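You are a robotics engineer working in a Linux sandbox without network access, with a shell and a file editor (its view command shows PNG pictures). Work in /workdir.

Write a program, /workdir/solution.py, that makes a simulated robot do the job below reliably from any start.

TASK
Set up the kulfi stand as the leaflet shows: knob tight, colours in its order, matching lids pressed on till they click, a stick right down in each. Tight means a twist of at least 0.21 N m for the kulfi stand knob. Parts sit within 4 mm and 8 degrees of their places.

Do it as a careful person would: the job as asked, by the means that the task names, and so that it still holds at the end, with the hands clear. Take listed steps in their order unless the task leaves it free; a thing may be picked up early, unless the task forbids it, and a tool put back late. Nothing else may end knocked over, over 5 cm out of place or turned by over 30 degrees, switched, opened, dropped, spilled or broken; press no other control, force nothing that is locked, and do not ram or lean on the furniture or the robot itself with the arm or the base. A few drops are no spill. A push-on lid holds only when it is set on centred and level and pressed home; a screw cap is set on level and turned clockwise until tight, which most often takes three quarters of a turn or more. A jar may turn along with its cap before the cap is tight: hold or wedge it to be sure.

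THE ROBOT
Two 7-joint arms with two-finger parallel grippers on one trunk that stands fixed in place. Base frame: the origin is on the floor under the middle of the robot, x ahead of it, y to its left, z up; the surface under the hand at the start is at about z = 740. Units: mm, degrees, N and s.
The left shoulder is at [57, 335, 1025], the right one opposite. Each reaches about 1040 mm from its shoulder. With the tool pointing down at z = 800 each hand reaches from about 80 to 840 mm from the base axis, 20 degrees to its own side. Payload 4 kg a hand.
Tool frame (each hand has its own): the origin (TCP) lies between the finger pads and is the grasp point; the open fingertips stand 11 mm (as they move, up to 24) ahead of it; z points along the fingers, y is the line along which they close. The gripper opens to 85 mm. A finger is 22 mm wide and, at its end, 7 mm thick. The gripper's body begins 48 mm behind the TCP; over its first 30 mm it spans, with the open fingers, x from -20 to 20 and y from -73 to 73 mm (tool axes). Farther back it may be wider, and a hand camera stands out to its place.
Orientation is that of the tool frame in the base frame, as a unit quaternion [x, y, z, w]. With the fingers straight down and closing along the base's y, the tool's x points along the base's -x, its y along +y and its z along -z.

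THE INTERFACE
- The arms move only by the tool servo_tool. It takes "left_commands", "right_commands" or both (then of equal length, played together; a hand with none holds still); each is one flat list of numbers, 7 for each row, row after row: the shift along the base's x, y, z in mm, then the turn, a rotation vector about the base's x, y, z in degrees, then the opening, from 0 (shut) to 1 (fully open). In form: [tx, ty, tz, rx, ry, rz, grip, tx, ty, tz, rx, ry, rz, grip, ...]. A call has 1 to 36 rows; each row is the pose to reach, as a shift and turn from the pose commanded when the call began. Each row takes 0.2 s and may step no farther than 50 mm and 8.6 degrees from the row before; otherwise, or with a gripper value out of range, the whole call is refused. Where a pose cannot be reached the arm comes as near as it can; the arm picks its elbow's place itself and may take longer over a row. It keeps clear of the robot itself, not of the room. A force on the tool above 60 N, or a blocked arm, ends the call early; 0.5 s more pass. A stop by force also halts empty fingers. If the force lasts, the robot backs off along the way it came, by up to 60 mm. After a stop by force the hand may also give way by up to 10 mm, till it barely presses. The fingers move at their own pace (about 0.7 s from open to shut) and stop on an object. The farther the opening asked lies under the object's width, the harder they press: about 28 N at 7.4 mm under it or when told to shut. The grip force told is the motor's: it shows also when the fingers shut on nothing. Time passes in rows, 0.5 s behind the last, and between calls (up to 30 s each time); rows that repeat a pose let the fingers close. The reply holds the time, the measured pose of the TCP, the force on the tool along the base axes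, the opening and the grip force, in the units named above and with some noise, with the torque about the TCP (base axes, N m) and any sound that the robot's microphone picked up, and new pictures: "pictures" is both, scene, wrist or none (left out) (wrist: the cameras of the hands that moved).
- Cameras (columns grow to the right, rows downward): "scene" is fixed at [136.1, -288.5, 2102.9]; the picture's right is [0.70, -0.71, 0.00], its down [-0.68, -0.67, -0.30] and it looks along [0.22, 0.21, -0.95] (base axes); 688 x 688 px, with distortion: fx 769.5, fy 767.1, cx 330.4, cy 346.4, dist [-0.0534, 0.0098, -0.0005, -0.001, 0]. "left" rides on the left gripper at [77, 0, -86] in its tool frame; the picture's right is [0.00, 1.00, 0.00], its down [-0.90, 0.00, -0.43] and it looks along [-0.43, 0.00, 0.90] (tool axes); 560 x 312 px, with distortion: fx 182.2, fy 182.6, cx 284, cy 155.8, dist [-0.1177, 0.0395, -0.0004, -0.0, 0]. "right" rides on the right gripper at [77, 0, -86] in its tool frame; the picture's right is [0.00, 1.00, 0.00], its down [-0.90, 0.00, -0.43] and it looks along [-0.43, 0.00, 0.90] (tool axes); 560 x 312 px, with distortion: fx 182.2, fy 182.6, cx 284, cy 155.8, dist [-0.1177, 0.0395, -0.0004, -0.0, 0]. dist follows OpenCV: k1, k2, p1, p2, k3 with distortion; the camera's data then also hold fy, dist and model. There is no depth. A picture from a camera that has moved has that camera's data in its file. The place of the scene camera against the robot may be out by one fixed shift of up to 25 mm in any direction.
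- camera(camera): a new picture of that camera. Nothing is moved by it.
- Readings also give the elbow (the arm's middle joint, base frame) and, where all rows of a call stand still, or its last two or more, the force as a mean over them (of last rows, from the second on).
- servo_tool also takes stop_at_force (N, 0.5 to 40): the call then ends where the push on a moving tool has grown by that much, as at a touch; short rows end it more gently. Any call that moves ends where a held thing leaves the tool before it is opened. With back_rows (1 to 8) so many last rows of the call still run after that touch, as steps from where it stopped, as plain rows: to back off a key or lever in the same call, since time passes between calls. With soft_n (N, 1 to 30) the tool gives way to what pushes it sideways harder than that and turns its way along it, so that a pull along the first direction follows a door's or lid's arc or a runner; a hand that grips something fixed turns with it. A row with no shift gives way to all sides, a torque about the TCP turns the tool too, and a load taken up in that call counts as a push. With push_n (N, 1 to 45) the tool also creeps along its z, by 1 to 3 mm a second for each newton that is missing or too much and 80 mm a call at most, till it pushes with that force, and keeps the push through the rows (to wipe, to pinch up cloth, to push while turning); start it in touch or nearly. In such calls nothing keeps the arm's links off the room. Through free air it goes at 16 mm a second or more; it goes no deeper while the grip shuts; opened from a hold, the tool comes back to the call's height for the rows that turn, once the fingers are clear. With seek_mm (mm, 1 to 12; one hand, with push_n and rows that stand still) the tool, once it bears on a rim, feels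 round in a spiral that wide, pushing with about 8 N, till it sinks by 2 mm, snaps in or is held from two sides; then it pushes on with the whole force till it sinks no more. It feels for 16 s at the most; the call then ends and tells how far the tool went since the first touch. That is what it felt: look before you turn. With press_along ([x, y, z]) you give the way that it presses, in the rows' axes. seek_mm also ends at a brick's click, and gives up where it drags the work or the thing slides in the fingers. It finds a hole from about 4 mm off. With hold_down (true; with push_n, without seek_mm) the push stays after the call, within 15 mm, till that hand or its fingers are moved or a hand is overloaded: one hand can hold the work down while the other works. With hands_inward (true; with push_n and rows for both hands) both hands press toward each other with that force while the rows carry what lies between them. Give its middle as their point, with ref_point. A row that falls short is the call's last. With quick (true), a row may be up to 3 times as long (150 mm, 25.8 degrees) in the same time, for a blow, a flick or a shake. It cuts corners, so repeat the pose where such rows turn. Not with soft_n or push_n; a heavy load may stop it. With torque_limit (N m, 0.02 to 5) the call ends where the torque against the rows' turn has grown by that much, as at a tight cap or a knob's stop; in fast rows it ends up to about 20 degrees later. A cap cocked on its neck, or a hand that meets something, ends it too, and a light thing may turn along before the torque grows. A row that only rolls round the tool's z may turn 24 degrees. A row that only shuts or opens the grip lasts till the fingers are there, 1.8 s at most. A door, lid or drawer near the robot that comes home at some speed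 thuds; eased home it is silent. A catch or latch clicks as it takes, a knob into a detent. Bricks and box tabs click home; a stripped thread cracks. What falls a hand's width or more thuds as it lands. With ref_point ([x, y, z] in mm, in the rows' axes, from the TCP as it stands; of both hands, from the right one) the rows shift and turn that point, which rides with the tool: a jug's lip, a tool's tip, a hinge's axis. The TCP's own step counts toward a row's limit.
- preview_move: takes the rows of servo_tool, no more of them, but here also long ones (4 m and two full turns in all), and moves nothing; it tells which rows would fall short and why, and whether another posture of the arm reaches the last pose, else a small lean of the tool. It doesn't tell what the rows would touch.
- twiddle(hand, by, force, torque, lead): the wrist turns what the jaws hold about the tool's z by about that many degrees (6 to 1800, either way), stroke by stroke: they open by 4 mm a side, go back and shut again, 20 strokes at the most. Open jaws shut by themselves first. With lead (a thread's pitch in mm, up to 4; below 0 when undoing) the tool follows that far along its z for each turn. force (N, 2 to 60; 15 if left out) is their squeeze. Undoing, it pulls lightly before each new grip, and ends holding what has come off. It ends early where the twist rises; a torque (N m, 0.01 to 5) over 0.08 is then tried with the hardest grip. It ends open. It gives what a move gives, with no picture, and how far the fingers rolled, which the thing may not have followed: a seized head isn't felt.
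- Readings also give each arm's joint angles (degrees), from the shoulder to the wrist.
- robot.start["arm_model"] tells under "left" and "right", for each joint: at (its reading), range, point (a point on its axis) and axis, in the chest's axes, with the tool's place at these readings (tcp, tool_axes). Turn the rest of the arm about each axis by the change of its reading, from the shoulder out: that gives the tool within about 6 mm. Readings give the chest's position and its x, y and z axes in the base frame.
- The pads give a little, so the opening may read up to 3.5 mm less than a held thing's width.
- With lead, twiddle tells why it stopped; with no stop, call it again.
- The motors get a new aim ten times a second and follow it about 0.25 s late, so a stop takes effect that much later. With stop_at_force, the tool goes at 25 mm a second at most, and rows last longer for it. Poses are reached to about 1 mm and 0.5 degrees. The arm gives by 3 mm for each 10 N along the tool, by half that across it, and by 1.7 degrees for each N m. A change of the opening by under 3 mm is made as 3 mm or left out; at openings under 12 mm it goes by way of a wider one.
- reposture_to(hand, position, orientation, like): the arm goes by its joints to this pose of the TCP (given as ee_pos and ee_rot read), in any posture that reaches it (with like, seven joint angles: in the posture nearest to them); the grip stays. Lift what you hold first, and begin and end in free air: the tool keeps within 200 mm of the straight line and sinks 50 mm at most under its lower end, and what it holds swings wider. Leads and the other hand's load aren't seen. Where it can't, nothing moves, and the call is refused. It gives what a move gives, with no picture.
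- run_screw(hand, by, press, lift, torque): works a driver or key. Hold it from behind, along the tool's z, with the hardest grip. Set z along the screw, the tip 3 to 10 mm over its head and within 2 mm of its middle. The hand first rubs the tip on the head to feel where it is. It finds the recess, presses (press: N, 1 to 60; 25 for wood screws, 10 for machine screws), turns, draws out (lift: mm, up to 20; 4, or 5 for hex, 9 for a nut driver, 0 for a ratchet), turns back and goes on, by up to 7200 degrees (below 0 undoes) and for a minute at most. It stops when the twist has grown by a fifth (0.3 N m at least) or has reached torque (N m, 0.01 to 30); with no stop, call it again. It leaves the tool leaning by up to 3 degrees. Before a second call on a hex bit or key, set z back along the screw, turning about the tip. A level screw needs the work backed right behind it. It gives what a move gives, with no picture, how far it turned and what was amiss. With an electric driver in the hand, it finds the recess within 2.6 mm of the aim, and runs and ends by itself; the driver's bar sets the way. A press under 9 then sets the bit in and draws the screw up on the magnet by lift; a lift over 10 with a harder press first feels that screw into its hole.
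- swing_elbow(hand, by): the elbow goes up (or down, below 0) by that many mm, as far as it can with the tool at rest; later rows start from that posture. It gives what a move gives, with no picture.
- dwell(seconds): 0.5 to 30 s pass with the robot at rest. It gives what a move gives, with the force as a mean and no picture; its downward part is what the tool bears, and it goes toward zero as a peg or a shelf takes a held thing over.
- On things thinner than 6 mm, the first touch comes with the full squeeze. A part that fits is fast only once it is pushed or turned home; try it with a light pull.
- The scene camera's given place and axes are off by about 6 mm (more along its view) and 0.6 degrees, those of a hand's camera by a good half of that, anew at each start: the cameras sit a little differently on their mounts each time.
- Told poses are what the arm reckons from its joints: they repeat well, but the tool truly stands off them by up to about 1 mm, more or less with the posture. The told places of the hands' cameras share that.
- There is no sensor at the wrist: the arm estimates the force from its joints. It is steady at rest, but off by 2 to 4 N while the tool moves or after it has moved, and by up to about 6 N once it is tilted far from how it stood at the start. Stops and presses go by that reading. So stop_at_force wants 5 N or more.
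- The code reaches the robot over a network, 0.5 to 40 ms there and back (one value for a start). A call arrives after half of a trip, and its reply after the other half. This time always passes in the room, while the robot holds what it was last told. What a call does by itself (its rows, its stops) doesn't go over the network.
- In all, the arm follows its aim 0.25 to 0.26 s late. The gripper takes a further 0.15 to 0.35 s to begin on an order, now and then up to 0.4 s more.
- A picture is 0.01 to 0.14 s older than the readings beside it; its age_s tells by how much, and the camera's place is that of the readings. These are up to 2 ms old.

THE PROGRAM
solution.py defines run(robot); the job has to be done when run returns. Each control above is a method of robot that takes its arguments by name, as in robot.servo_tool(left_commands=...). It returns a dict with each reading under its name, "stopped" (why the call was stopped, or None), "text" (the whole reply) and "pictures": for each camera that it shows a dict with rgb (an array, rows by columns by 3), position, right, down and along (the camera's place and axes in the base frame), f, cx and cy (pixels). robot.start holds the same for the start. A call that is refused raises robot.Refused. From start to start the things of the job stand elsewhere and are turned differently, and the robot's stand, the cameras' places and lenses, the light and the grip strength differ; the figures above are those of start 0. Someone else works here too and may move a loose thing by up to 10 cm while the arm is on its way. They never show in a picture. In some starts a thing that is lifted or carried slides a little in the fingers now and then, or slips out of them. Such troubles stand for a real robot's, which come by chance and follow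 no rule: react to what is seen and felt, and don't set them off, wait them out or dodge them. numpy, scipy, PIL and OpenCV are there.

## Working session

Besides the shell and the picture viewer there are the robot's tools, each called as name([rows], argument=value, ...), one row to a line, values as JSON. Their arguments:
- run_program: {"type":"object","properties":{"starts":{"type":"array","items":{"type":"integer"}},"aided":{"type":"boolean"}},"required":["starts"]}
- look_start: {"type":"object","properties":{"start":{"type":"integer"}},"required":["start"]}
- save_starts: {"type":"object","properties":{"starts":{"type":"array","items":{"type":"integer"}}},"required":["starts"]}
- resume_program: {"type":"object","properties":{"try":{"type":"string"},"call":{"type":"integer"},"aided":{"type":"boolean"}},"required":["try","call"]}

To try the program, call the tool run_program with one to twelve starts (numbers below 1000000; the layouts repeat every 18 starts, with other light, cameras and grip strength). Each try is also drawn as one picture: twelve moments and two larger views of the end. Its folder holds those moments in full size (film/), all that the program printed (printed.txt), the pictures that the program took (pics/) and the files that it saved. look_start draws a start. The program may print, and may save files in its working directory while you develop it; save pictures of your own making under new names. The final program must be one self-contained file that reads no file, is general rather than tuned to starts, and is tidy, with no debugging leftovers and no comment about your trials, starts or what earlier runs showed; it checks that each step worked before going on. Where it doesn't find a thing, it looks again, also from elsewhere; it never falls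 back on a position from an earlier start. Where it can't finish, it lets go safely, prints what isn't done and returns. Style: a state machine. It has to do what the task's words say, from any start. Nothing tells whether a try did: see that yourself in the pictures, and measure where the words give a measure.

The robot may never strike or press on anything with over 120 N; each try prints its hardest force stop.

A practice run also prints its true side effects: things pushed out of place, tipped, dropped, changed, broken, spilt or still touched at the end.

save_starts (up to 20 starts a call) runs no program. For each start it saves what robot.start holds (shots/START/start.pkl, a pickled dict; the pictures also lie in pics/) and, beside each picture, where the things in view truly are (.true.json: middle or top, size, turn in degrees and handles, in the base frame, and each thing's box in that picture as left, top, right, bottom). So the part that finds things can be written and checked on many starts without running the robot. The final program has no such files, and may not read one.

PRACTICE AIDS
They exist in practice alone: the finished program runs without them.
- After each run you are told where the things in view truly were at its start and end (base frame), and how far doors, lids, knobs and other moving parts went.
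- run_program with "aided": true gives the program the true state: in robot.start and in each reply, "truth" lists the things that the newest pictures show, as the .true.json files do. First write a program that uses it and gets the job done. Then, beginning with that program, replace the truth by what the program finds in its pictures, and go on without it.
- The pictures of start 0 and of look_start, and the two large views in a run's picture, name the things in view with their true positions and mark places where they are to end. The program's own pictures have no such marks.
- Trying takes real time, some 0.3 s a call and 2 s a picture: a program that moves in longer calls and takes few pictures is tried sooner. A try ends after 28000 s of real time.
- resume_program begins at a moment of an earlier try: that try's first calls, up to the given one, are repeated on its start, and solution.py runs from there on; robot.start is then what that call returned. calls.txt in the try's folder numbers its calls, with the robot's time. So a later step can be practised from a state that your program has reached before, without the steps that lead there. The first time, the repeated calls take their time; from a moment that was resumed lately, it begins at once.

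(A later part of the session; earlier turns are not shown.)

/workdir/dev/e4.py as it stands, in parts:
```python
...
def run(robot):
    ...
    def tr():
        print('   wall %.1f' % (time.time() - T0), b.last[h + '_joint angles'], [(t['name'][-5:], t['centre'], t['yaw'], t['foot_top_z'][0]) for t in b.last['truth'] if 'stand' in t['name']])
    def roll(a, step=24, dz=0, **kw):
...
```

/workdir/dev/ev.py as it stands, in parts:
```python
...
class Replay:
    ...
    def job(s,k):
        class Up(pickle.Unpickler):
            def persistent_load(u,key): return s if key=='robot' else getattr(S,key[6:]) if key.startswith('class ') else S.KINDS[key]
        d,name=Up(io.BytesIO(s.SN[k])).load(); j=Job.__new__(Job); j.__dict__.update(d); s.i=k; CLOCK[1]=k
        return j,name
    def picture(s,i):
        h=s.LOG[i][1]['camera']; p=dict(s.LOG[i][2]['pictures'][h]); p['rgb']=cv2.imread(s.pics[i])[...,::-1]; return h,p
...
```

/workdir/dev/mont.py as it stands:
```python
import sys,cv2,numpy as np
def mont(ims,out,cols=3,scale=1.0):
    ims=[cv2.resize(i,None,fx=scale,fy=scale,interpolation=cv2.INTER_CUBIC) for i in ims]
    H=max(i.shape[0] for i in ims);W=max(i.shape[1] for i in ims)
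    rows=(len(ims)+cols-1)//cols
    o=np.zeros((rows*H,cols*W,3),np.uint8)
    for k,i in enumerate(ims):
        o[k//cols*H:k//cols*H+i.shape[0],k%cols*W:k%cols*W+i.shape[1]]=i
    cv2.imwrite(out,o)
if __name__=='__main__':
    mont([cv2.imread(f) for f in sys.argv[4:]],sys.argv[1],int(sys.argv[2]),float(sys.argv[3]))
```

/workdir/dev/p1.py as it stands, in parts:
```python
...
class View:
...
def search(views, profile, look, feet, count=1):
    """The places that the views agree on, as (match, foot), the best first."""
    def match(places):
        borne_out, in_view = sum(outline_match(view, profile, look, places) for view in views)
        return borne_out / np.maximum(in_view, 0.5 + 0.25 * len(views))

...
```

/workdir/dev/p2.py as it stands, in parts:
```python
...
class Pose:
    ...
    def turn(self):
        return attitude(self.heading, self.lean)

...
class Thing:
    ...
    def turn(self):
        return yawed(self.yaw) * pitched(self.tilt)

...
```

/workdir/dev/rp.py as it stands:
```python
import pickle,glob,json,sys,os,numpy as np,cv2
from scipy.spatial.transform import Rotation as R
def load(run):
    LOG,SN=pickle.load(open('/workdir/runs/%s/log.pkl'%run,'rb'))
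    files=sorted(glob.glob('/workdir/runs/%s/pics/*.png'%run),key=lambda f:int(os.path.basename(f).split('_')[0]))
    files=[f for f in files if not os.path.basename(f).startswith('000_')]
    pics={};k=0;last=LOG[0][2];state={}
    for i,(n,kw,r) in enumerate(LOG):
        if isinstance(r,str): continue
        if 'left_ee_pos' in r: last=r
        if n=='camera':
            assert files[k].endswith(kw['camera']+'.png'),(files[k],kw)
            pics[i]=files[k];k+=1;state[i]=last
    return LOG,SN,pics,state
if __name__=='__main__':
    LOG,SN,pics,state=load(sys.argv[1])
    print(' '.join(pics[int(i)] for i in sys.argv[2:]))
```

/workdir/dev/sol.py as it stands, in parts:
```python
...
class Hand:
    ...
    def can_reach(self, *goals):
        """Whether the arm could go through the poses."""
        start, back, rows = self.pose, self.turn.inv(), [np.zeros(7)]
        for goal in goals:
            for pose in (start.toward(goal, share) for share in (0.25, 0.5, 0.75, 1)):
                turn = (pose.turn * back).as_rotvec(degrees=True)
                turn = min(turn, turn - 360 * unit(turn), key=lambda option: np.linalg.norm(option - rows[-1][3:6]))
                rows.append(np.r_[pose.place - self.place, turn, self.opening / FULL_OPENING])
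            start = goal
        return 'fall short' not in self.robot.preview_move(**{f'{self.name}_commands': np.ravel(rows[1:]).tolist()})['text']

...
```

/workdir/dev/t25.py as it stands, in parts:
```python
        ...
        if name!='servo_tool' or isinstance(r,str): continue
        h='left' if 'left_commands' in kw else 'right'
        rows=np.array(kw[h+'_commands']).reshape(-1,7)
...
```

View /workdir/v/a.png

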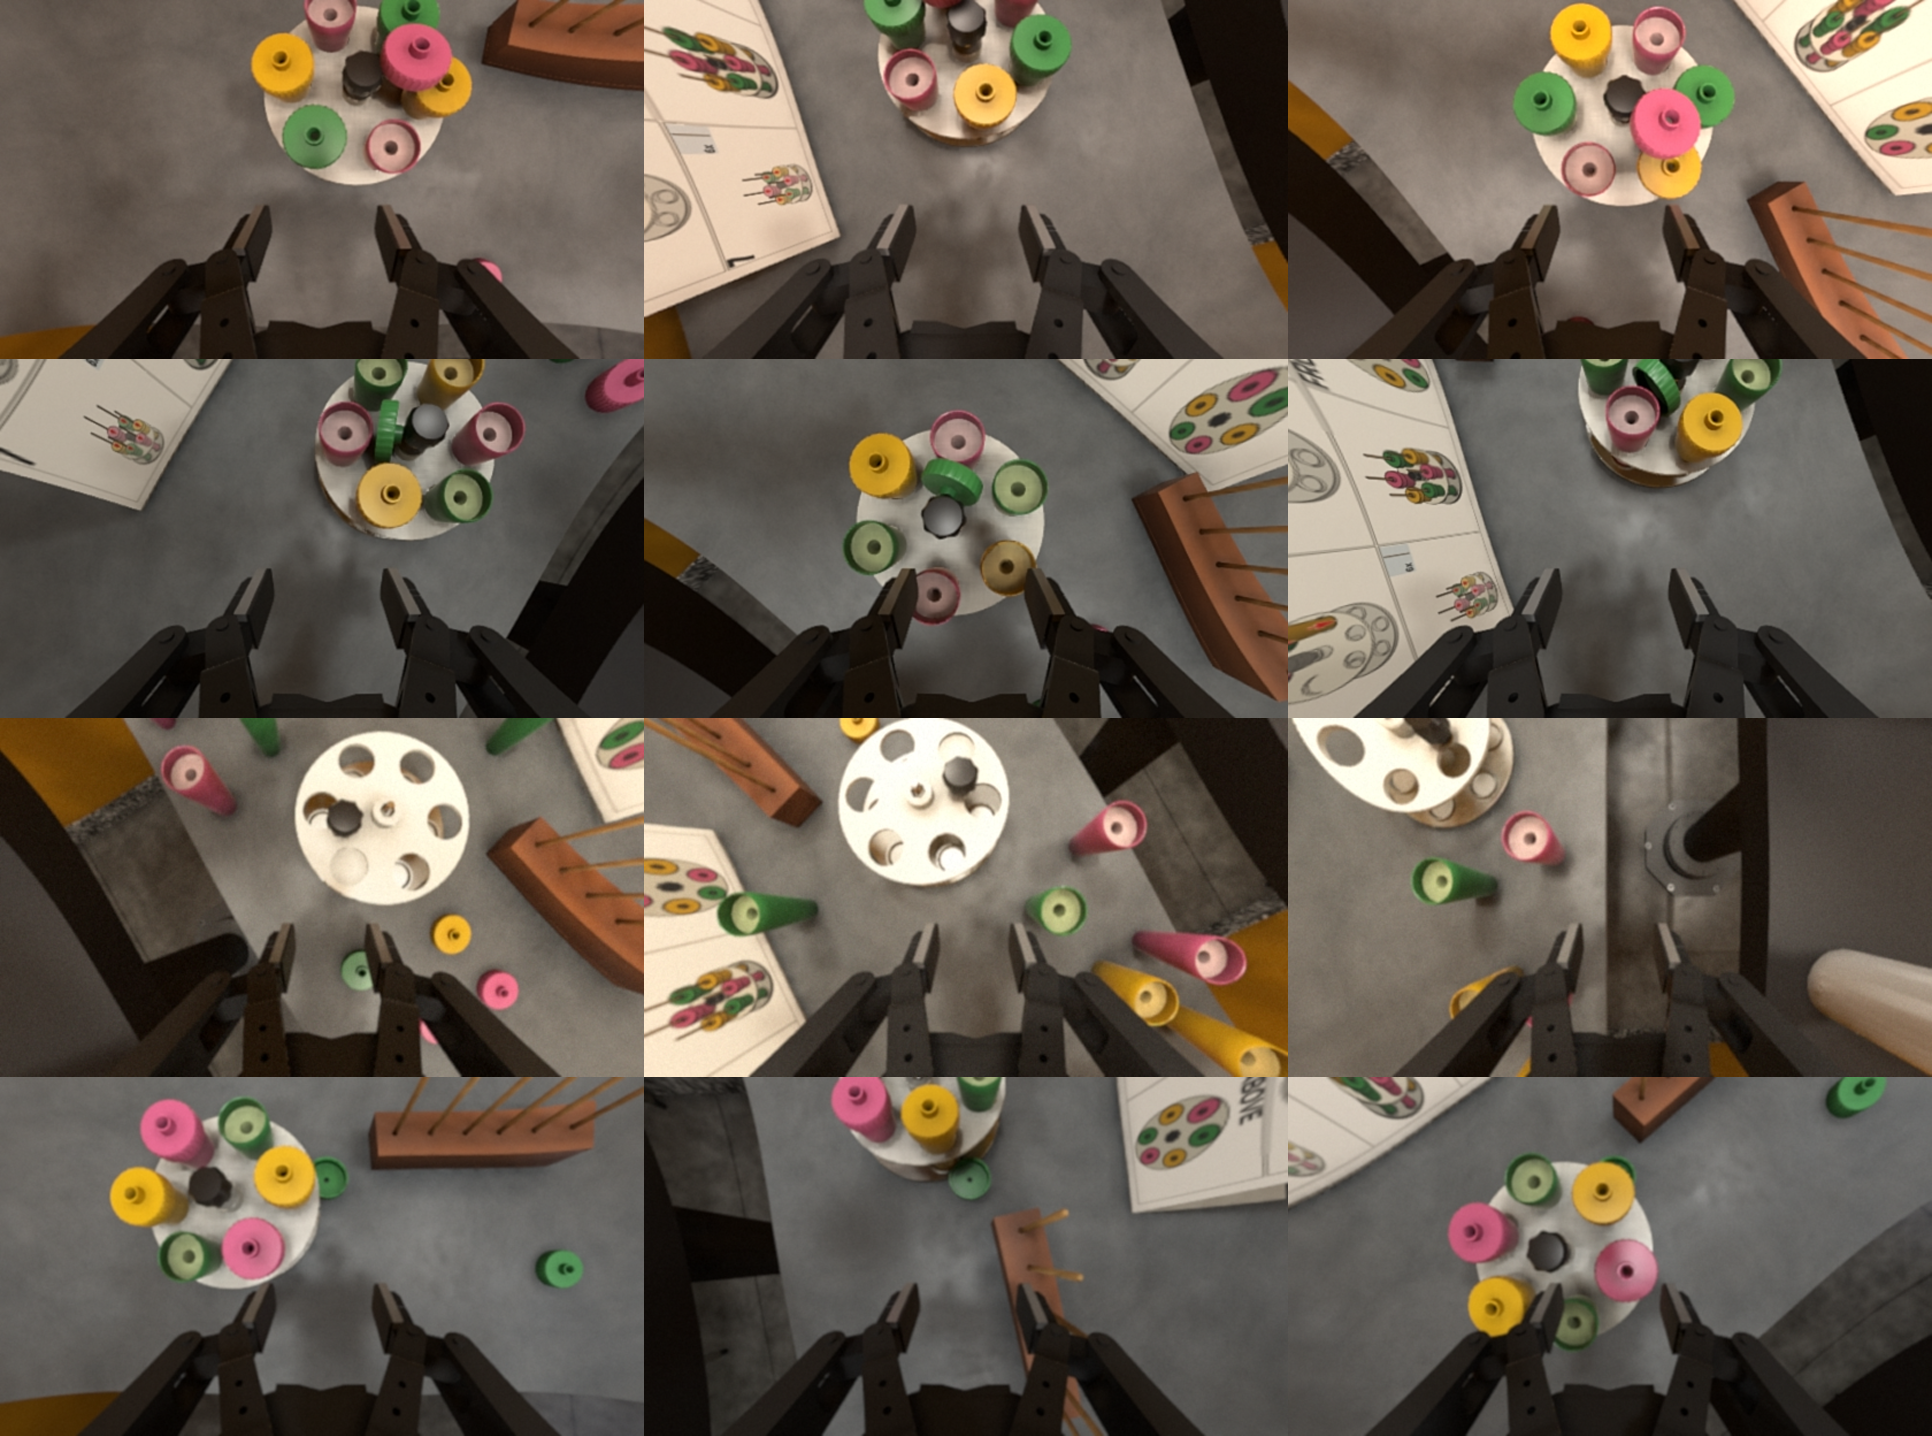

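```bash
cd /workdir; grep -n " stand " runs/022_start31/notes.txt | grep -v yaw | awk '{print $1,$2,$3,$(NF-2),$(NF-1),$NF}' | tr '\n' ';' | cut -c1-1200; echo; awk '$1>1072 && $1<1141' runs/022_start36/notes.txt | cut -c1-200; echo; awk '$1>1264 && $1<1327' runs/022_start36/notes.txt | cut -c1-200;  echo; awk '$1>1104 && $1<1174' runs/022_start38/notes.txt | cut -c1-200
```

```text
25: 74.6 #38 -24.15 740. ];26: 74.6 #38 51.96 740. ];29: 76.5 #40 52.39 740. ];43: 99.8 #60 52.34 740. ];56: 145.8 #87 52.34 740. ];70: 168.6 #105 52.16 740. ];84: 191.9 #123 52.75 740. ];98: 216.1 #141 52.72 740. ];112: 240.1 #159 52.55 740. ];126: 264.2 #177 52.79 740. ];191: 390.7 #272 52.86 740. ];253: 534.8 #365 52.83 740. ];271: 623.8 #405 52.78 740. ];298: 684.9 #440 52.33 740. ];316: 750.6 #475 52.54 740. ];359: 837.2 #518 52.51 740. ];402: 910.6 #556 52.59 740. ];444: 978.3 #593 52.31 740. ];487:1048.3 #631 stand 52.83 740. ];564:1141.1 #696 stand 52.44 740. ];662:1262.9 #783 stand 51.88 740. ];708:1341.8 #828 stand 52.76 740. ];816:1546.3 #953 stand 52.39 740. ];

1072.9 #696 made out 0.91 [ 503.34 -239.28  742.78] [ 0.17 -0.99 -0.  ]
1072.9 #696 FOUND stick cane ASTRAY match 0.91 middle [ 503.34 -239.28  742.7 ] yaw 99.51 tilt 90.00 TRUE [503.0, -239.0, 743.0] tilt 90 d [ 0.3 -0.3 -0.3]
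1072.9 #696 STATE FETCH 19 MB 332 cpu 104.59
1072.9 #697 plan stick cane ASTRAY to 3 cost 2.28 right lean 65 heading 100.00 from [ 492.6  -175.18  742.7 ] holdlean -25.00
1092.5 #701 grasp left -0.46 err [ 0.84 -0.58 -0.46]
1093.6 #702 shut 5.60 32.4 [-0.26 -0.58 -0.66]
1093.6 #703 lift [  0.     0.   102.48]
1095.7 #704 STATE PLACE 19 MB 332 cpu 106.65
1100.5 #708 tip base nan slide nan [-56.09  27.99  26.18] world [ 556.43 -234.91  902.3 ] TRUE [528.0, -174.0, 968.0] tilt 179 d [ 28.4 -60.9  -0.7]
1102.5 #710 built lid 3 match 0.96 sup 1.00 g 0.04 off [-1.23  1.41  0.  ] [485.34 -70.73 823.  ]
1105.2 #713 built lid 3 match 0.94 sup 0.97 g -0.32 off [-1.02 -0.16  0.  ] [485.54 -72.29 823.  ]
1111.4 #715 set down stick left -9.22 err [0.14 0.6 ] F [-0.1 -0.4  1.6] False
1114.2 #719 tip base nan slide nan [ 11.18 -25.13   0.51] world [416.66 -77.31 901.4 ] TRUE [416.0, -64.0, 988.0] tilt 153 d [  0.7 -13.3 -21.6]
1116.0 #721 built lid 3 match 0.96 sup 1.00 g -0.02 off [-1.6   1.18  0.  ] [484.96 -70.95 823.  ]
1118.4 #724 built lid 3 match 0.85 sup 0.95 g -0.08 off [-1.77 -0.31  0.  ] [484.79 -72.44 823.  ]
1127.0 #728 set down stick left -9.96 err [-0.23  0.66] F [-0.4  0.1  1.7] False
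1129.8 #732 tip base nan slide nan [36.91 -0.02 -1.89] world [478.13 -74.24 901.45] TRUE [478.0, -65.0, 1009.0] tilt 119 d [  0.1  -9.2 -42.5]
1131.8 #734 built lid 3 match 0.79 sup 0.84 g -0.15 off [-1.43  0.04  0.  ] [485.14 -72.09 823.  ]
1134.1 #737 built lid 3 match 0.67 sup 0.82 g 0.02 off [-1.74  0.12  0.  ] [484.83 -72.01 823.  ]
1140.3 #739 set down stick left -9.74 err [ 0.67 -0.2 ] F [-0.2 -0.9  1.3] False
1140.3 #739 PRINT PLACE: the stick does not go into its place
1140.3 #739 STATE SET_ASIDE 19 MB 332 cpu 107.34
1140.3 #740 aside stick Pose(place=array([ 531.08, -313.38,  815.57]), heading=np.float64(100.0), lean=np.float64(49.742030743626486)) tilt -70.00

1264.2 #809 made out 0.90 [ 501.63 -240.15  742.81] [ 0.17 -0.99  0.  ]
1264.2 #809 FOUND stick cane ASTRAY match 0.90 middle [ 501.63 -240.15  742.7 ] yaw -80.11 tilt 90.00 TRUE [502.0, -240.0, 743.0] tilt 90 d [-0.4 -0.1 -0.3]
1264.2 #809 STATE FETCH 19 MB 332 cpu 117.58
1264.2 #810 plan stick cane ASTRAY to 3 cost 2.00 right lean 65 heading 100.00 from [ 490.47 -176.11  742.7 ] holdlean -25.00
1284.7 #814 grasp left -0.56 err [ 0.41 -0.08 -0.56]
1286.0 #815 shut 5.60 32.2 [ 0.41 -0.08 -0.46]
1286.0 #816 lift [  0.     0.   102.35]
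1288.2 #817 STATE PLACE 19 MB 332 cpu 119.80
1293.1 #821 tip base nan slide nan [-55.66  27.45  26.2 ] world [ 555.11 -235.63  902.73] TRUE [527.0, -174.0, 968.0] tilt 179 d [ 28.1 -61.6  -0.3]
1295.1 #823 built lid 3 match 0.96 sup 1.00 g 0.06 off [-2.56  1.45  0.  ] [484.66 -70.78 823.  ]
1297.8 #826 built lid 3 match 0.97 sup 0.98 g -0.18 off [-2.28 -0.16  0.  ] [484.94 -72.39 823.  ]
1304.0 #828 set down stick left -10.64 err [-0.19 -0.01] F [-0.3 -2.   0.8] False
1306.8 #832 tip base nan slide nan [ 13.01 -24.6    0.5 ] world [418.45 -76.07 901.84] TRUE [417.0, -64.0, 988.0] tilt 153 d [  1.5 -12.1 -21.2]
1308.6 #834 built lid 3 match 0.95 sup 1.00 g -0.03 off [-2.5   1.27  0.  ] [484.71 -70.96 823.  ]
1311.1 #837 built lid 3 match 0.85 sup 0.95 g -0.07 off [-2.56 -0.03  0.  ] [484.65 -72.26 823.  ]
1318.3 #840 set down stick left 2.43 err [0.04 0.26] F [-0.2 -0.9  2.5] True
1319.4 #841   ! {'heard': 'thud'}
1320.7 #842   ! {'heard': 'thud'}
1320.7 #842 STATE PUSH_STICK 19 MB 332 cpu 120.30
1324.9 #846 push stick -7.69
1326.2 #847 PRINT PUSH_STICK: the stick is not right down
1326.2 #847 STATE SET_ASIDE 19 MB 332 cpu 120.37

1105.0 #710 made out 0.87 [ 621.1  -167.74  742.74] [ 0.61 -0.8   0.  ]
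1105.0 #710 FOUND stick cane ASTRAY match 0.87 middle [ 621.1  -167.74  742.7 ] yaw -52.72 tilt 90.00 TRUE [621.0, -168.0, 743.0] tilt 90 d [ 0.1  0.3 -0.3]
1105.0 #710 STATE FETCH 18 MB 316 cpu 99.96
1105.0 #711 plan stick cane ASTRAY to 3 cost 3.57 right lean 60 heading -100.00 from [ 493.92 -480.97  742.7 ] holdlean -30.00
1124.3 #715 grasp left -0.66 err [ 0.12 -0.42 -0.66]
1125.6 #716 shut 5.70 24.7 [ 0.22 -0.32 -0.56]
1125.6 #717 lift [ 36.14   0.   102.5 ]
1127.8 #718 STATE PLACE 18 MB 316 cpu 104.25
1132.8 #722 tip base nan slide nan [-71.88  19.76  41.  ] world [ 499.99 -124.2   901.46] TRUE [558.0, -186.0, 966.0] tilt 179 d [-58.   61.8   0.5]
1135.2 #724 built lid 3 match 0.76 sup 1.00 g 0.15 off [ 0.94 -1.    0.  ] [554.9  -54.95 823.  ]
1138.0 #727 built lid 3 match 0.71 sup 0.79 g -0.02 off [ 0.51 -0.54  0.  ] [554.47 -54.49 823.  ]
1144.5 #729 set down stick left -10.41 err [ 0.61 -0.67] F [-0.5 -0.4 -0.9] False
1148.4 #733 tip base nan slide nan [ 42.09 -18.54   3.76] world [554.22 -23.1  902.17] TRUE [551.0, -22.0, 1009.0] tilt 134 d [  3.2  -1.1 -41.8]
1150.5 #735 built lid 3 match 0.93 sup 0.99 g -0.18 off [-0.54 -0.74  0.  ] [553.42 -54.69 823.  ]
1152.9 #738 built lid 3 match 0.82 sup 0.81 g -0.03 off [-0.46 -0.47  0.  ] [553.5  -54.42 823.  ]
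1159.1 #740 set down stick left -10.14 err [-0.11 -0.25] F [-0.9 -0.4  1. ] False
1163.0 #744 tip base nan slide nan NOT SEEN world [509.14 -98.86 901.6 ] TRUE [536.0, -139.0, 1016.0] tilt 130 d [-26.9  40.1 -49.4]
1164.8 #746 built lid 3 match 0.82 sup 0.93 g -0.12 off [ 0.77 -0.45  0.  ] [554.73 -54.4  823.  ]
1167.3 #749 built lid 3 match 0.78 sup 0.84 g -0.04 off [0.02 0.28 0.  ] [553.98 -53.67 823.  ]
1173.6 #751 set down stick left -9.94 err [-0.02 -0.33] F [-0.1  0.3  1.1] False
1173.6 #751 PRINT PLACE: the stick does not go into its place
1173.6 #751 STATE SET_ASIDE 18 MB 316 cpu 104.95
1173.6 #752 aside stick Pose(place=array([ 581.  , -375.96,  821.91]), heading=np.float64(-100.0), lean=np.float64(55.26286696257881)) tilt -70.00
```

```bash
cd /workdir/dev; python - <<'E'
from rp import *
np.set_printoptions(precision=0,suppress=True,linewidth=200)
def show(run,a,b):
    LOG,SN=pickle.load(open('/workdir/runs/%s/log.pkl'%run,'rb')); print(run)
    for i in range(a,b):
        n,kw,r=LOG[i]
        if isinstance(r,str): print(i,n,r[:150]); continue
        if n in('camera',): continue
        if n=='preview_move': print(i,n,r['text'][:100].replace('\n',' ')); continue
        h=kw.get('hand') or ('left' if 'left_commands' in kw else 'right')
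        rows=np.array(kw.get(h+'_commands',[0]*7)).reshape(-1,7)
        print(i,n[:5],h,len(rows),rows[-1],'pos',np.array(r[h+'_ee_pos']),'elb',np.array(r[h+'_elbow']),'q',np.array(r[h+'_joint angles']),str(r['stopped'])[:40],[k for k in r if 'short' in k or 'allow' in k])
show('022_start31',495,505); show('022_start31',456,461); show('022_start39',76,82); show('022_start35',141,150)
E
```

```text
022_start31
495 servo left 8 [  0.   0. 103.   0.  -0.  -0.   0.] pos [546. 358. 878.] elb [ 365.   55. 1119.] q [-140.  -76. -100.   64.  -29.   94.   82.] None ["left joints allow a turn about the tool's z of"]
496 preview_move every row is in reach
497 servo left 23 [  12.  -45.   19.   -3. -101.   90.    0.] pos [558. 313. 897.] elb [ 218.  -60. 1032.] q [-113.  -88.  -70.  107.  -71.   67.  -15.] None ["left joints allow a turn about the tool's z of"]
498 servo left 12 [  4. -17. -21.  33.  -7.  42.   0.] pos [562. 297. 876.] elb [306.  11. 902.] q [-129. -106.  -64.   56.  -41.  105.  -82.] None ["left joints allow a turn about the tool's z of"]
499 servo left 5 [ -0.  -0. -85.   0.  -0.  -0.   0.] pos [567. 292. 833.] elb [304.   6. 912.] q [-128. -105.  -74.   53.  -38.  102.  -93.] stopped in row 4 (left hand): the arm wa ["left joints allow a turn about the tool's z of"]
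500 servo left 17 [ -4.   5. -71.   1.   2.  -1.   0.] pos [570. 288. 806.] elb [306.   5. 919.] q [-129. -104.  -82.   50.  -34.  100.  -98.] stopped in row 12 (left hand): the arm w ["left joints allow a turn about the tool's z of"]
501 servo left 12 [ -8.   8. -44.   2.   2.  -0.   0.] pos [572. 287. 790.] elb [308.   9. 912.] q [-129. -105.  -82.   49.  -35.  100.  -99.] stopped in row 10 (left hand): the arm w ["left joints allow a turn about the tool's z of"]
502 servo left 9 [-10.  10. -28.   2.   2.   0.   0.] pos [573. 287. 791.] elb [308.   9. 912.] q [-129. -105.  -82.   48.  -35.  100. -100.] stopped in row 7 (left hand): the arm wa ["left joints allow a turn about the tool's z of"]
503 servo left 1 [0. 0. 0. 0. 0. 0. 1.] pos [573. 287. 791.] elb [308.   9. 911.] q [-129. -105.  -82.   48.  -35.  100. -100.] None ["left joints allow a turn about the tool's z of"]
504 servo left 4 [ 0.  0. 50. -0.  2.  0.  1.] pos [572. 288. 838.] elb [310.   3. 936.] q [-129. -101.  -80.   51.  -33.  101.  -93.] None ["left joints allow a turn about the tool's z of"]
022_start31
456 preview_move every row is in reach
457 servo left 25 [-48. 105.  -2. 120. -11.  18.   0.] pos [562. 297. 876.] elb [ 357.   51. 1132.] q [  44.   75.   34.   58.   27.   97. -127.] None ["left joints allow a turn about the tool's z of"]
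458 servo left 5 [ -0.   0. -84.   0.  -0.   0.   0.] pos [562. 297. 791.] elb [ 371.   50. 1065.] q [  43.   84.   33.   53.   24.   96. -131.] None ["left joints allow a turn about the tool's z of"]
459 servo left 9 [  0.   0. -29.  -0.  -0.   0.   0.] pos [562. 297. 769.] elb [ 374.   51. 1051.] q [  42.   86.   32.   52.   23.   95. -132.] stopped in row 8 (left hand): the force  ["left joints allow a turn about the tool's z of"]
460 servo left 1 [0. 0. 0. 0. 0. 0. 1.] pos [562. 297. 769.] elb [ 374.   50. 1050.] q [  43.   86.   32.   52.   23.   95. -132.] None ["left joints allow a turn about the tool's z of"]
022_start39
77 preview_move right hand would fall short: row 1, 2, 3, 4, 5, 6, 7, 8 (row 1: joint 4 at its end (1 is at the shou
78 preview_move right hand would fall short: row 1, 2, 3, 4, 5, 6, 7, 8 (row 1: joint 4 at its end (1 is at the shou
79 preview_move every row is in reach
80 servo right 16 [  48.  181.   -0.    0.    0. -117.    1.] pos [ 380. -316.  867.] elb [ 132. -412. 1431.] q [-45.  16. -40. 145. -56.   4.  88.] None ["right joints allow a turn about the tool's z of"]
81 servo right 11 [   0. -244.  153.    1.   26.  -54.    1.] pos [ 379. -560. 1020.] elb [ 151. -368. 1434.] q [-19.  13.  21.  97.  -5.  70.  11.] None ["right joints allow a turn about the tool's z of"]
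022_start35
141 servo left 9 [ -0.   0. -28.  -0.   0.   0.   0.] pos [687. 346. 824.] elb [ 434.  520. 1053.] q [ -26.   86.    9.   45.   98. -105.  -46.] stopped in row 9 (left hand): the force  ["left joints allow a turn about the tool's z of"]
142 servo left 1 [0. 0. 0. 0. 0. 0. 1.] pos [687. 346. 824.] elb [ 434.  520. 1053.] q [ -26.   86.    9.   45.   98. -105.  -46.] None ["left joints allow a turn about the tool's z of"]
143 servo left 4 [ 0.  0. 62. -0.  0. -0.  1.] pos [688. 346. 886.] elb [ 429.  516. 1106.] q [ -26.   79.    9.   50.   98. -106.  -48.] None ["left joints allow a turn about the tool's z of"]
144 servo left 23 [-308.  214.  134.   41.   88.   86.    1.] pos [ 380.  559. 1020.] elb [ 260.  275. 1391.] q [  18.   29.   82.   98.  151.  -79. -142.] None ["left joints allow a turn about the tool's z of"]
145 repos right 1 [0 0 0 0 0 0 0] pos [ 380. -560. 1020.] elb [ 165. -353. 1432.] q [-9. 14. 34. 97. -8. 71. 15.] None []
146 reposture_to it found no way there; nothing moved
147 servo left 2 [ 0.  1.  0. -0.  0. -0.  1.] pos [ 380.  560. 1020.] elb [ 260.  275. 1391.] q [  18.   29.   82.   98.  151.  -79. -142.] None ["left joints allow a turn about the tool's z of"]
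148 repos right 1 [0 0 0 0 0 0 0] pos [ 380. -560. 1020.] elb [ 165. -353. 1432.] q [-9. 14. 34. 97. -8. 71. 15.] None []
149 repos left 1 [0 0 0 0 0 0 0] pos [ 380.  561. 1020.] elb [ 139.  388. 1434.] q [-33.  13.   4.  96.  -1.  71.   7.] None []
```

```bash
cd /workdir/dev; python mont.py /workdir/v/a.png 3 1.15 $(python rp.py 022_start36 703 708 713) $(python rp.py 022_start38 717 722 727); grep -h " tip " /workdir/runs/022_start3[268]/notes.txt | cut -c1-170
```

```text
1540.2 #931 tip base -10.00 slide 1.00 [-1.73  0.33 -0.63] world [668.05 -70.94 901.61] TRUE [669.0, -69.0, 967.0] tilt 0 d [-1.  -1.9 -0.4]
1634.6 #992 tip base nan slide nan [-2.5   0.14  1.42] world [547.7   -7.84 901.97] TRUE [549.0, -6.0, 967.0] tilt 180 d [-1.3 -1.8 -0. ]
 671.4 #432 tip base -8.25 slide 0.00 [-6.37 -0.07 -0.56] world [ 606.2  -156.08  902.  ] TRUE [608.0, -155.0, 967.0] tilt 0 d [-1.8 -1.1  0. ]
 761.7 #493 tip base -2.75 slide 0.00 [-1.01 -0.17 -0.09] world [ 570.26 -191.18  901.8 ] TRUE [572.0, -190.0, 967.0] tilt 0 d [-1.7 -1.2 -0.2]
 797.3 #519 tip base -3.25 slide 0.00 [-1.55 -0.01 -0.01] world [ 581.3  -208.03  902.  ] TRUE [582.0, -208.0, 967.0] tilt 1 d [-0.7 -0.  -0. ]
 830.1 #545 tip base -2.75 slide 0.00 [-1.44 -0.31  0.  ] world [ 572.44 -225.85  902.3 ] TRUE [573.0, -226.0, 967.0] tilt 0 d [-0.6  0.1  0.3]
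 863.1 #571 tip base -3.00 slide 0.25 [-2.03  0.   -0.  ] world [ 562.32 -243.13  901.7 ] TRUE [564.0, -243.0, 967.0] tilt 0 d [-1.7 -0.1 -0.3]
1100.5 #708 tip base nan slide nan [-56.09  27.99  26.18] world [ 556.43 -234.91  902.3 ] TRUE [528.0, -174.0, 968.0] tilt 179 d [ 28.4 -60.9  -0.7]
1114.2 #719 tip base nan slide nan [ 11.18 -25.13   0.51] world [416.66 -77.31 901.4 ] TRUE [416.0, -64.0, 988.0] tilt 153 d [  0.7 -13.3 -21.6]
1129.8 #732 tip base nan slide nan [36.91 -0.02 -1.89] world [478.13 -74.24 901.45] TRUE [478.0, -65.0, 1009.0] tilt 119 d [  0.1  -9.2 -42.5]
1293.1 #821 tip base nan slide nan [-55.66  27.45  26.2 ] world [ 555.11 -235.63  902.73] TRUE [527.0, -174.0, 968.0] tilt 179 d [ 28.1 -61.6  -0.3]
1306.8 #832 tip base nan slide nan [ 13.01 -24.6    0.5 ] world [418.45 -76.07 901.84] TRUE [417.0, -64.0, 988.0] tilt 153 d [  1.5 -12.1 -21.2]
1622.3 #1000 tip base nan slide nan [-55.27  27.88  25.83] world [ 556.85 -233.82  901.91] TRUE [529.0, -173.0, 967.0] tilt 1 d [ 27.9 -60.8  -0.1]
1636.0 #1011 tip base nan slide nan [ 12.04 -24.82   0.35] world [418.22 -76.17 902.12] TRUE [417.0, -64.0, 988.0] tilt 27 d [  1.2 -12.2 -20.9]
 593.1 #392 tip base -5.25 slide 0.25 [-2.37  0.52 -0.63] world [ 598.9  -131.29  902.29] TRUE [600.0, -130.0, 967.0] tilt 0 d [-1.1 -1.3  0.3]
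 624.9 #418 tip base 0.25 slide 0.25 [-3.2  -0.25 -0.84] world [ 624.6  -149.43  901.88] TRUE [629.0, -149.0, 967.0] tilt 2 d [-4.4 -0.4 -0.1]
 716.1 #480 tip base -3.75 slide 0.00 [-1.7   0.03 -0.29] world [ 618.53 -187.15  900.89] TRUE [620.0, -186.0, 966.0] tilt 0 d [-1.5 -1.2 -0.1]
 821.7 #553 tip base -5.75 slide 0.00 [-1.89  0.35 -0.5 ] world [ 610.35 -185.18  901.5 ] TRUE [612.0, -185.0, 966.0] tilt 0 d [-1.7 -0.2  0.5]
1132.8 #722 tip base nan slide nan [-71.88  19.76  41.  ] world [ 499.99 -124.2   901.46] TRUE [558.0, -186.0, 966.0] tilt 179 d [-58.   61.8   0.5]
1148.4 #733 tip base nan slide nan [ 42.09 -18.54   3.76] world [554.22 -23.1  902.17] TRUE [551.0, -22.0, 1009.0] tilt 134 d [  3.2  -1.1 -41.8]
1163.0 #744 tip base nan slide nan NOT SEEN world [509.14 -98.86 901.6 ] TRUE [536.0, -139.0, 1016.0] tilt 130 d [-26.9  40.1 -49.4]
1277.9 #803 tip base nan slide nan [-1.07 -1.56  0.5 ] world [ 573.12 -210.73  901.93] TRUE [573.0, -213.0, 966.0] tilt 180 d [0.1 2.3 0.9]
1586.2 #985 tip base nan slide nan [-3.11 -1.44  1.48] world [633.17 137.1  903.63] TRUE [630.0, 134.0, 969.0] tilt 179 d [ 3.2  3.1 -0.4]
```

View /workdir/v/a.png

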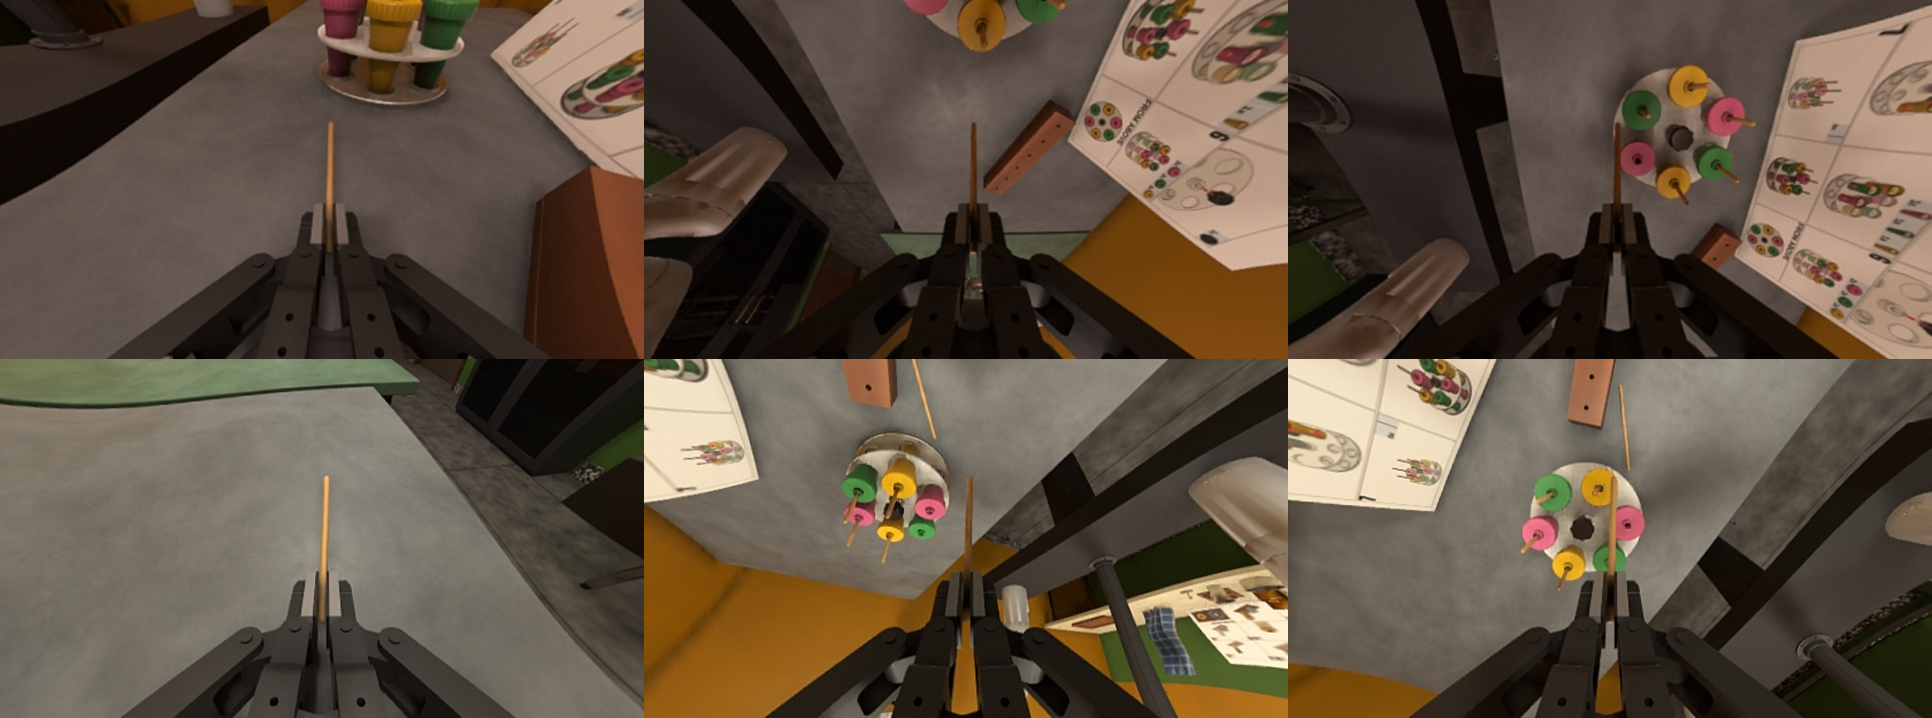

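```bash
cd /workdir/dev; mkdir -p old/v22; cp p1.py p2.py p3.py devtail.py old/v22/; cat > h1.py <<'E'
"""collect recorded hunts into /workdir/dev/hunts.pkl (plain data)"""
from ev import *
import re,glob
cases=[]
for d in sorted(glob.glob('/workdir/runs/02[12]_start*')):
    run=d.split('/')[-1]; r=Replay(run); lines=open(d+'/notes.txt').read().splitlines()
    cams=sorted(r.pics)
    def raw(i):
        h,p=r.picture(i); p=dict(p); p['rgb']=r.pics[i]; st=r.state[i]
        return (h,p,None) if h=='scene' else (h,p,(np.array(st[h+'_ee_pos']),st[h+'_ee_rot'],st[h+'_gripper_width']))
    cur=None
    for l in lines:
        m=re.match(r'\s*([\d.]+) #(\d+) (.*)',l)
        if not m: continue
        t,k,txt=float(m[1]),int(m[2]),m[3]
        if txt.startswith('STATE HUNT'):
            j,_=r.job(k); T=j.table
            th=lambda x:(x.kind.name,x.look,x.foot,x.yaw,x.tilt,x.lie.name)
            hunt=dict(run=run,k=k,t=t,stand=th(T.stand),rack=(T.rack.place,T.rack.turn.as_quat()),leaflet=T.leaflet,order=T.order,loose=[th(x) for x in T.loose],done=[(a.name,b) for a,b in T.done],
                cams={n:(c.place,c.axes.as_quat(),c.correction) for n,c in [(h.name,h.camera) for h in j.hands]+[('scene',j.scene_camera)]},overview=[raw(i) for i in [i for i in cams if i<=k][-5:]],things=[])
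            cases.append(hunt)
        elif txt.startswith('guesses'):
            w=txt.split(); cur=dict(kind=w[1],look=w[2],last=np.array([float(x) for x in re.search(r'last \[(.*?)\]',txt)[1].split()]),looks=[],found=None,k=k); hunt['things'].append(cur)
        elif txt.startswith('made out'):
            cur['looks'].append([raw(i) for i in [i for i in cams if i<=k][-3:]])
            cur.setdefault('truth',[]); 
            for i in [i for i in cams if i<=k][-3:]: cur['truth']+=[(x['name'],np.array(x['centre']),x['tilt']) for x in r.LOG[i][2].get('truth',[])]
        elif txt.startswith('FOUND'): cur['found']=txt[:120]
cases=[c for c in cases if c['things']]
pickle.dump(cases,open('hunts.pkl','wb')); print(len(cases),sum(len(c['things']) for c in cases))
E
python h1.py; python - <<'E'
import sys; sys.path.insert(0,'/workdir/dev')
from rp import *
LOG,SN,pics,state=load('022_start40')
print(LOG[276][0], [ (t['name'],t['centre']) for t in LOG[276][2]['truth']])
E
```

```text
160 245
camera [('kulfi stand', [566.0, 57.0, 780.0]), ('holed kulfi plate', [566.0, 57.0, 800.0]), ('filled kulfi mould', [558.0, 118.0, 791.0]), ('kulfi stick', [742.0, -158.0, 813.0]), ('filled kulfi mould', [622.0, 31.0, 790.0]), ('kulfi stick', [721.0, -193.0, 813.0]), ('filled kulfi mould', [516.0, 21.0, 791.0]), ('kulfi stick', [699.0, -225.0, 813.0]), ('filled kulfi mould', [572.0, -5.0, 790.0]), ('kulfi stick', [679.0, -261.0, 813.0]), ('filled kulfi mould', [510.0, 82.0, 790.0]), ('kulfi stick', [657.0, -294.0, 813.0]), ('filled kulfi mould', [616.0, 93.0, 790.0]), ('kulfi stick', [635.0, -327.0, 813.0]), ('kulfi stand knob', [566.0, 57.0, 828.0]), ('kulfi mould lid', [396.0, -304.0, 749.0])]
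```

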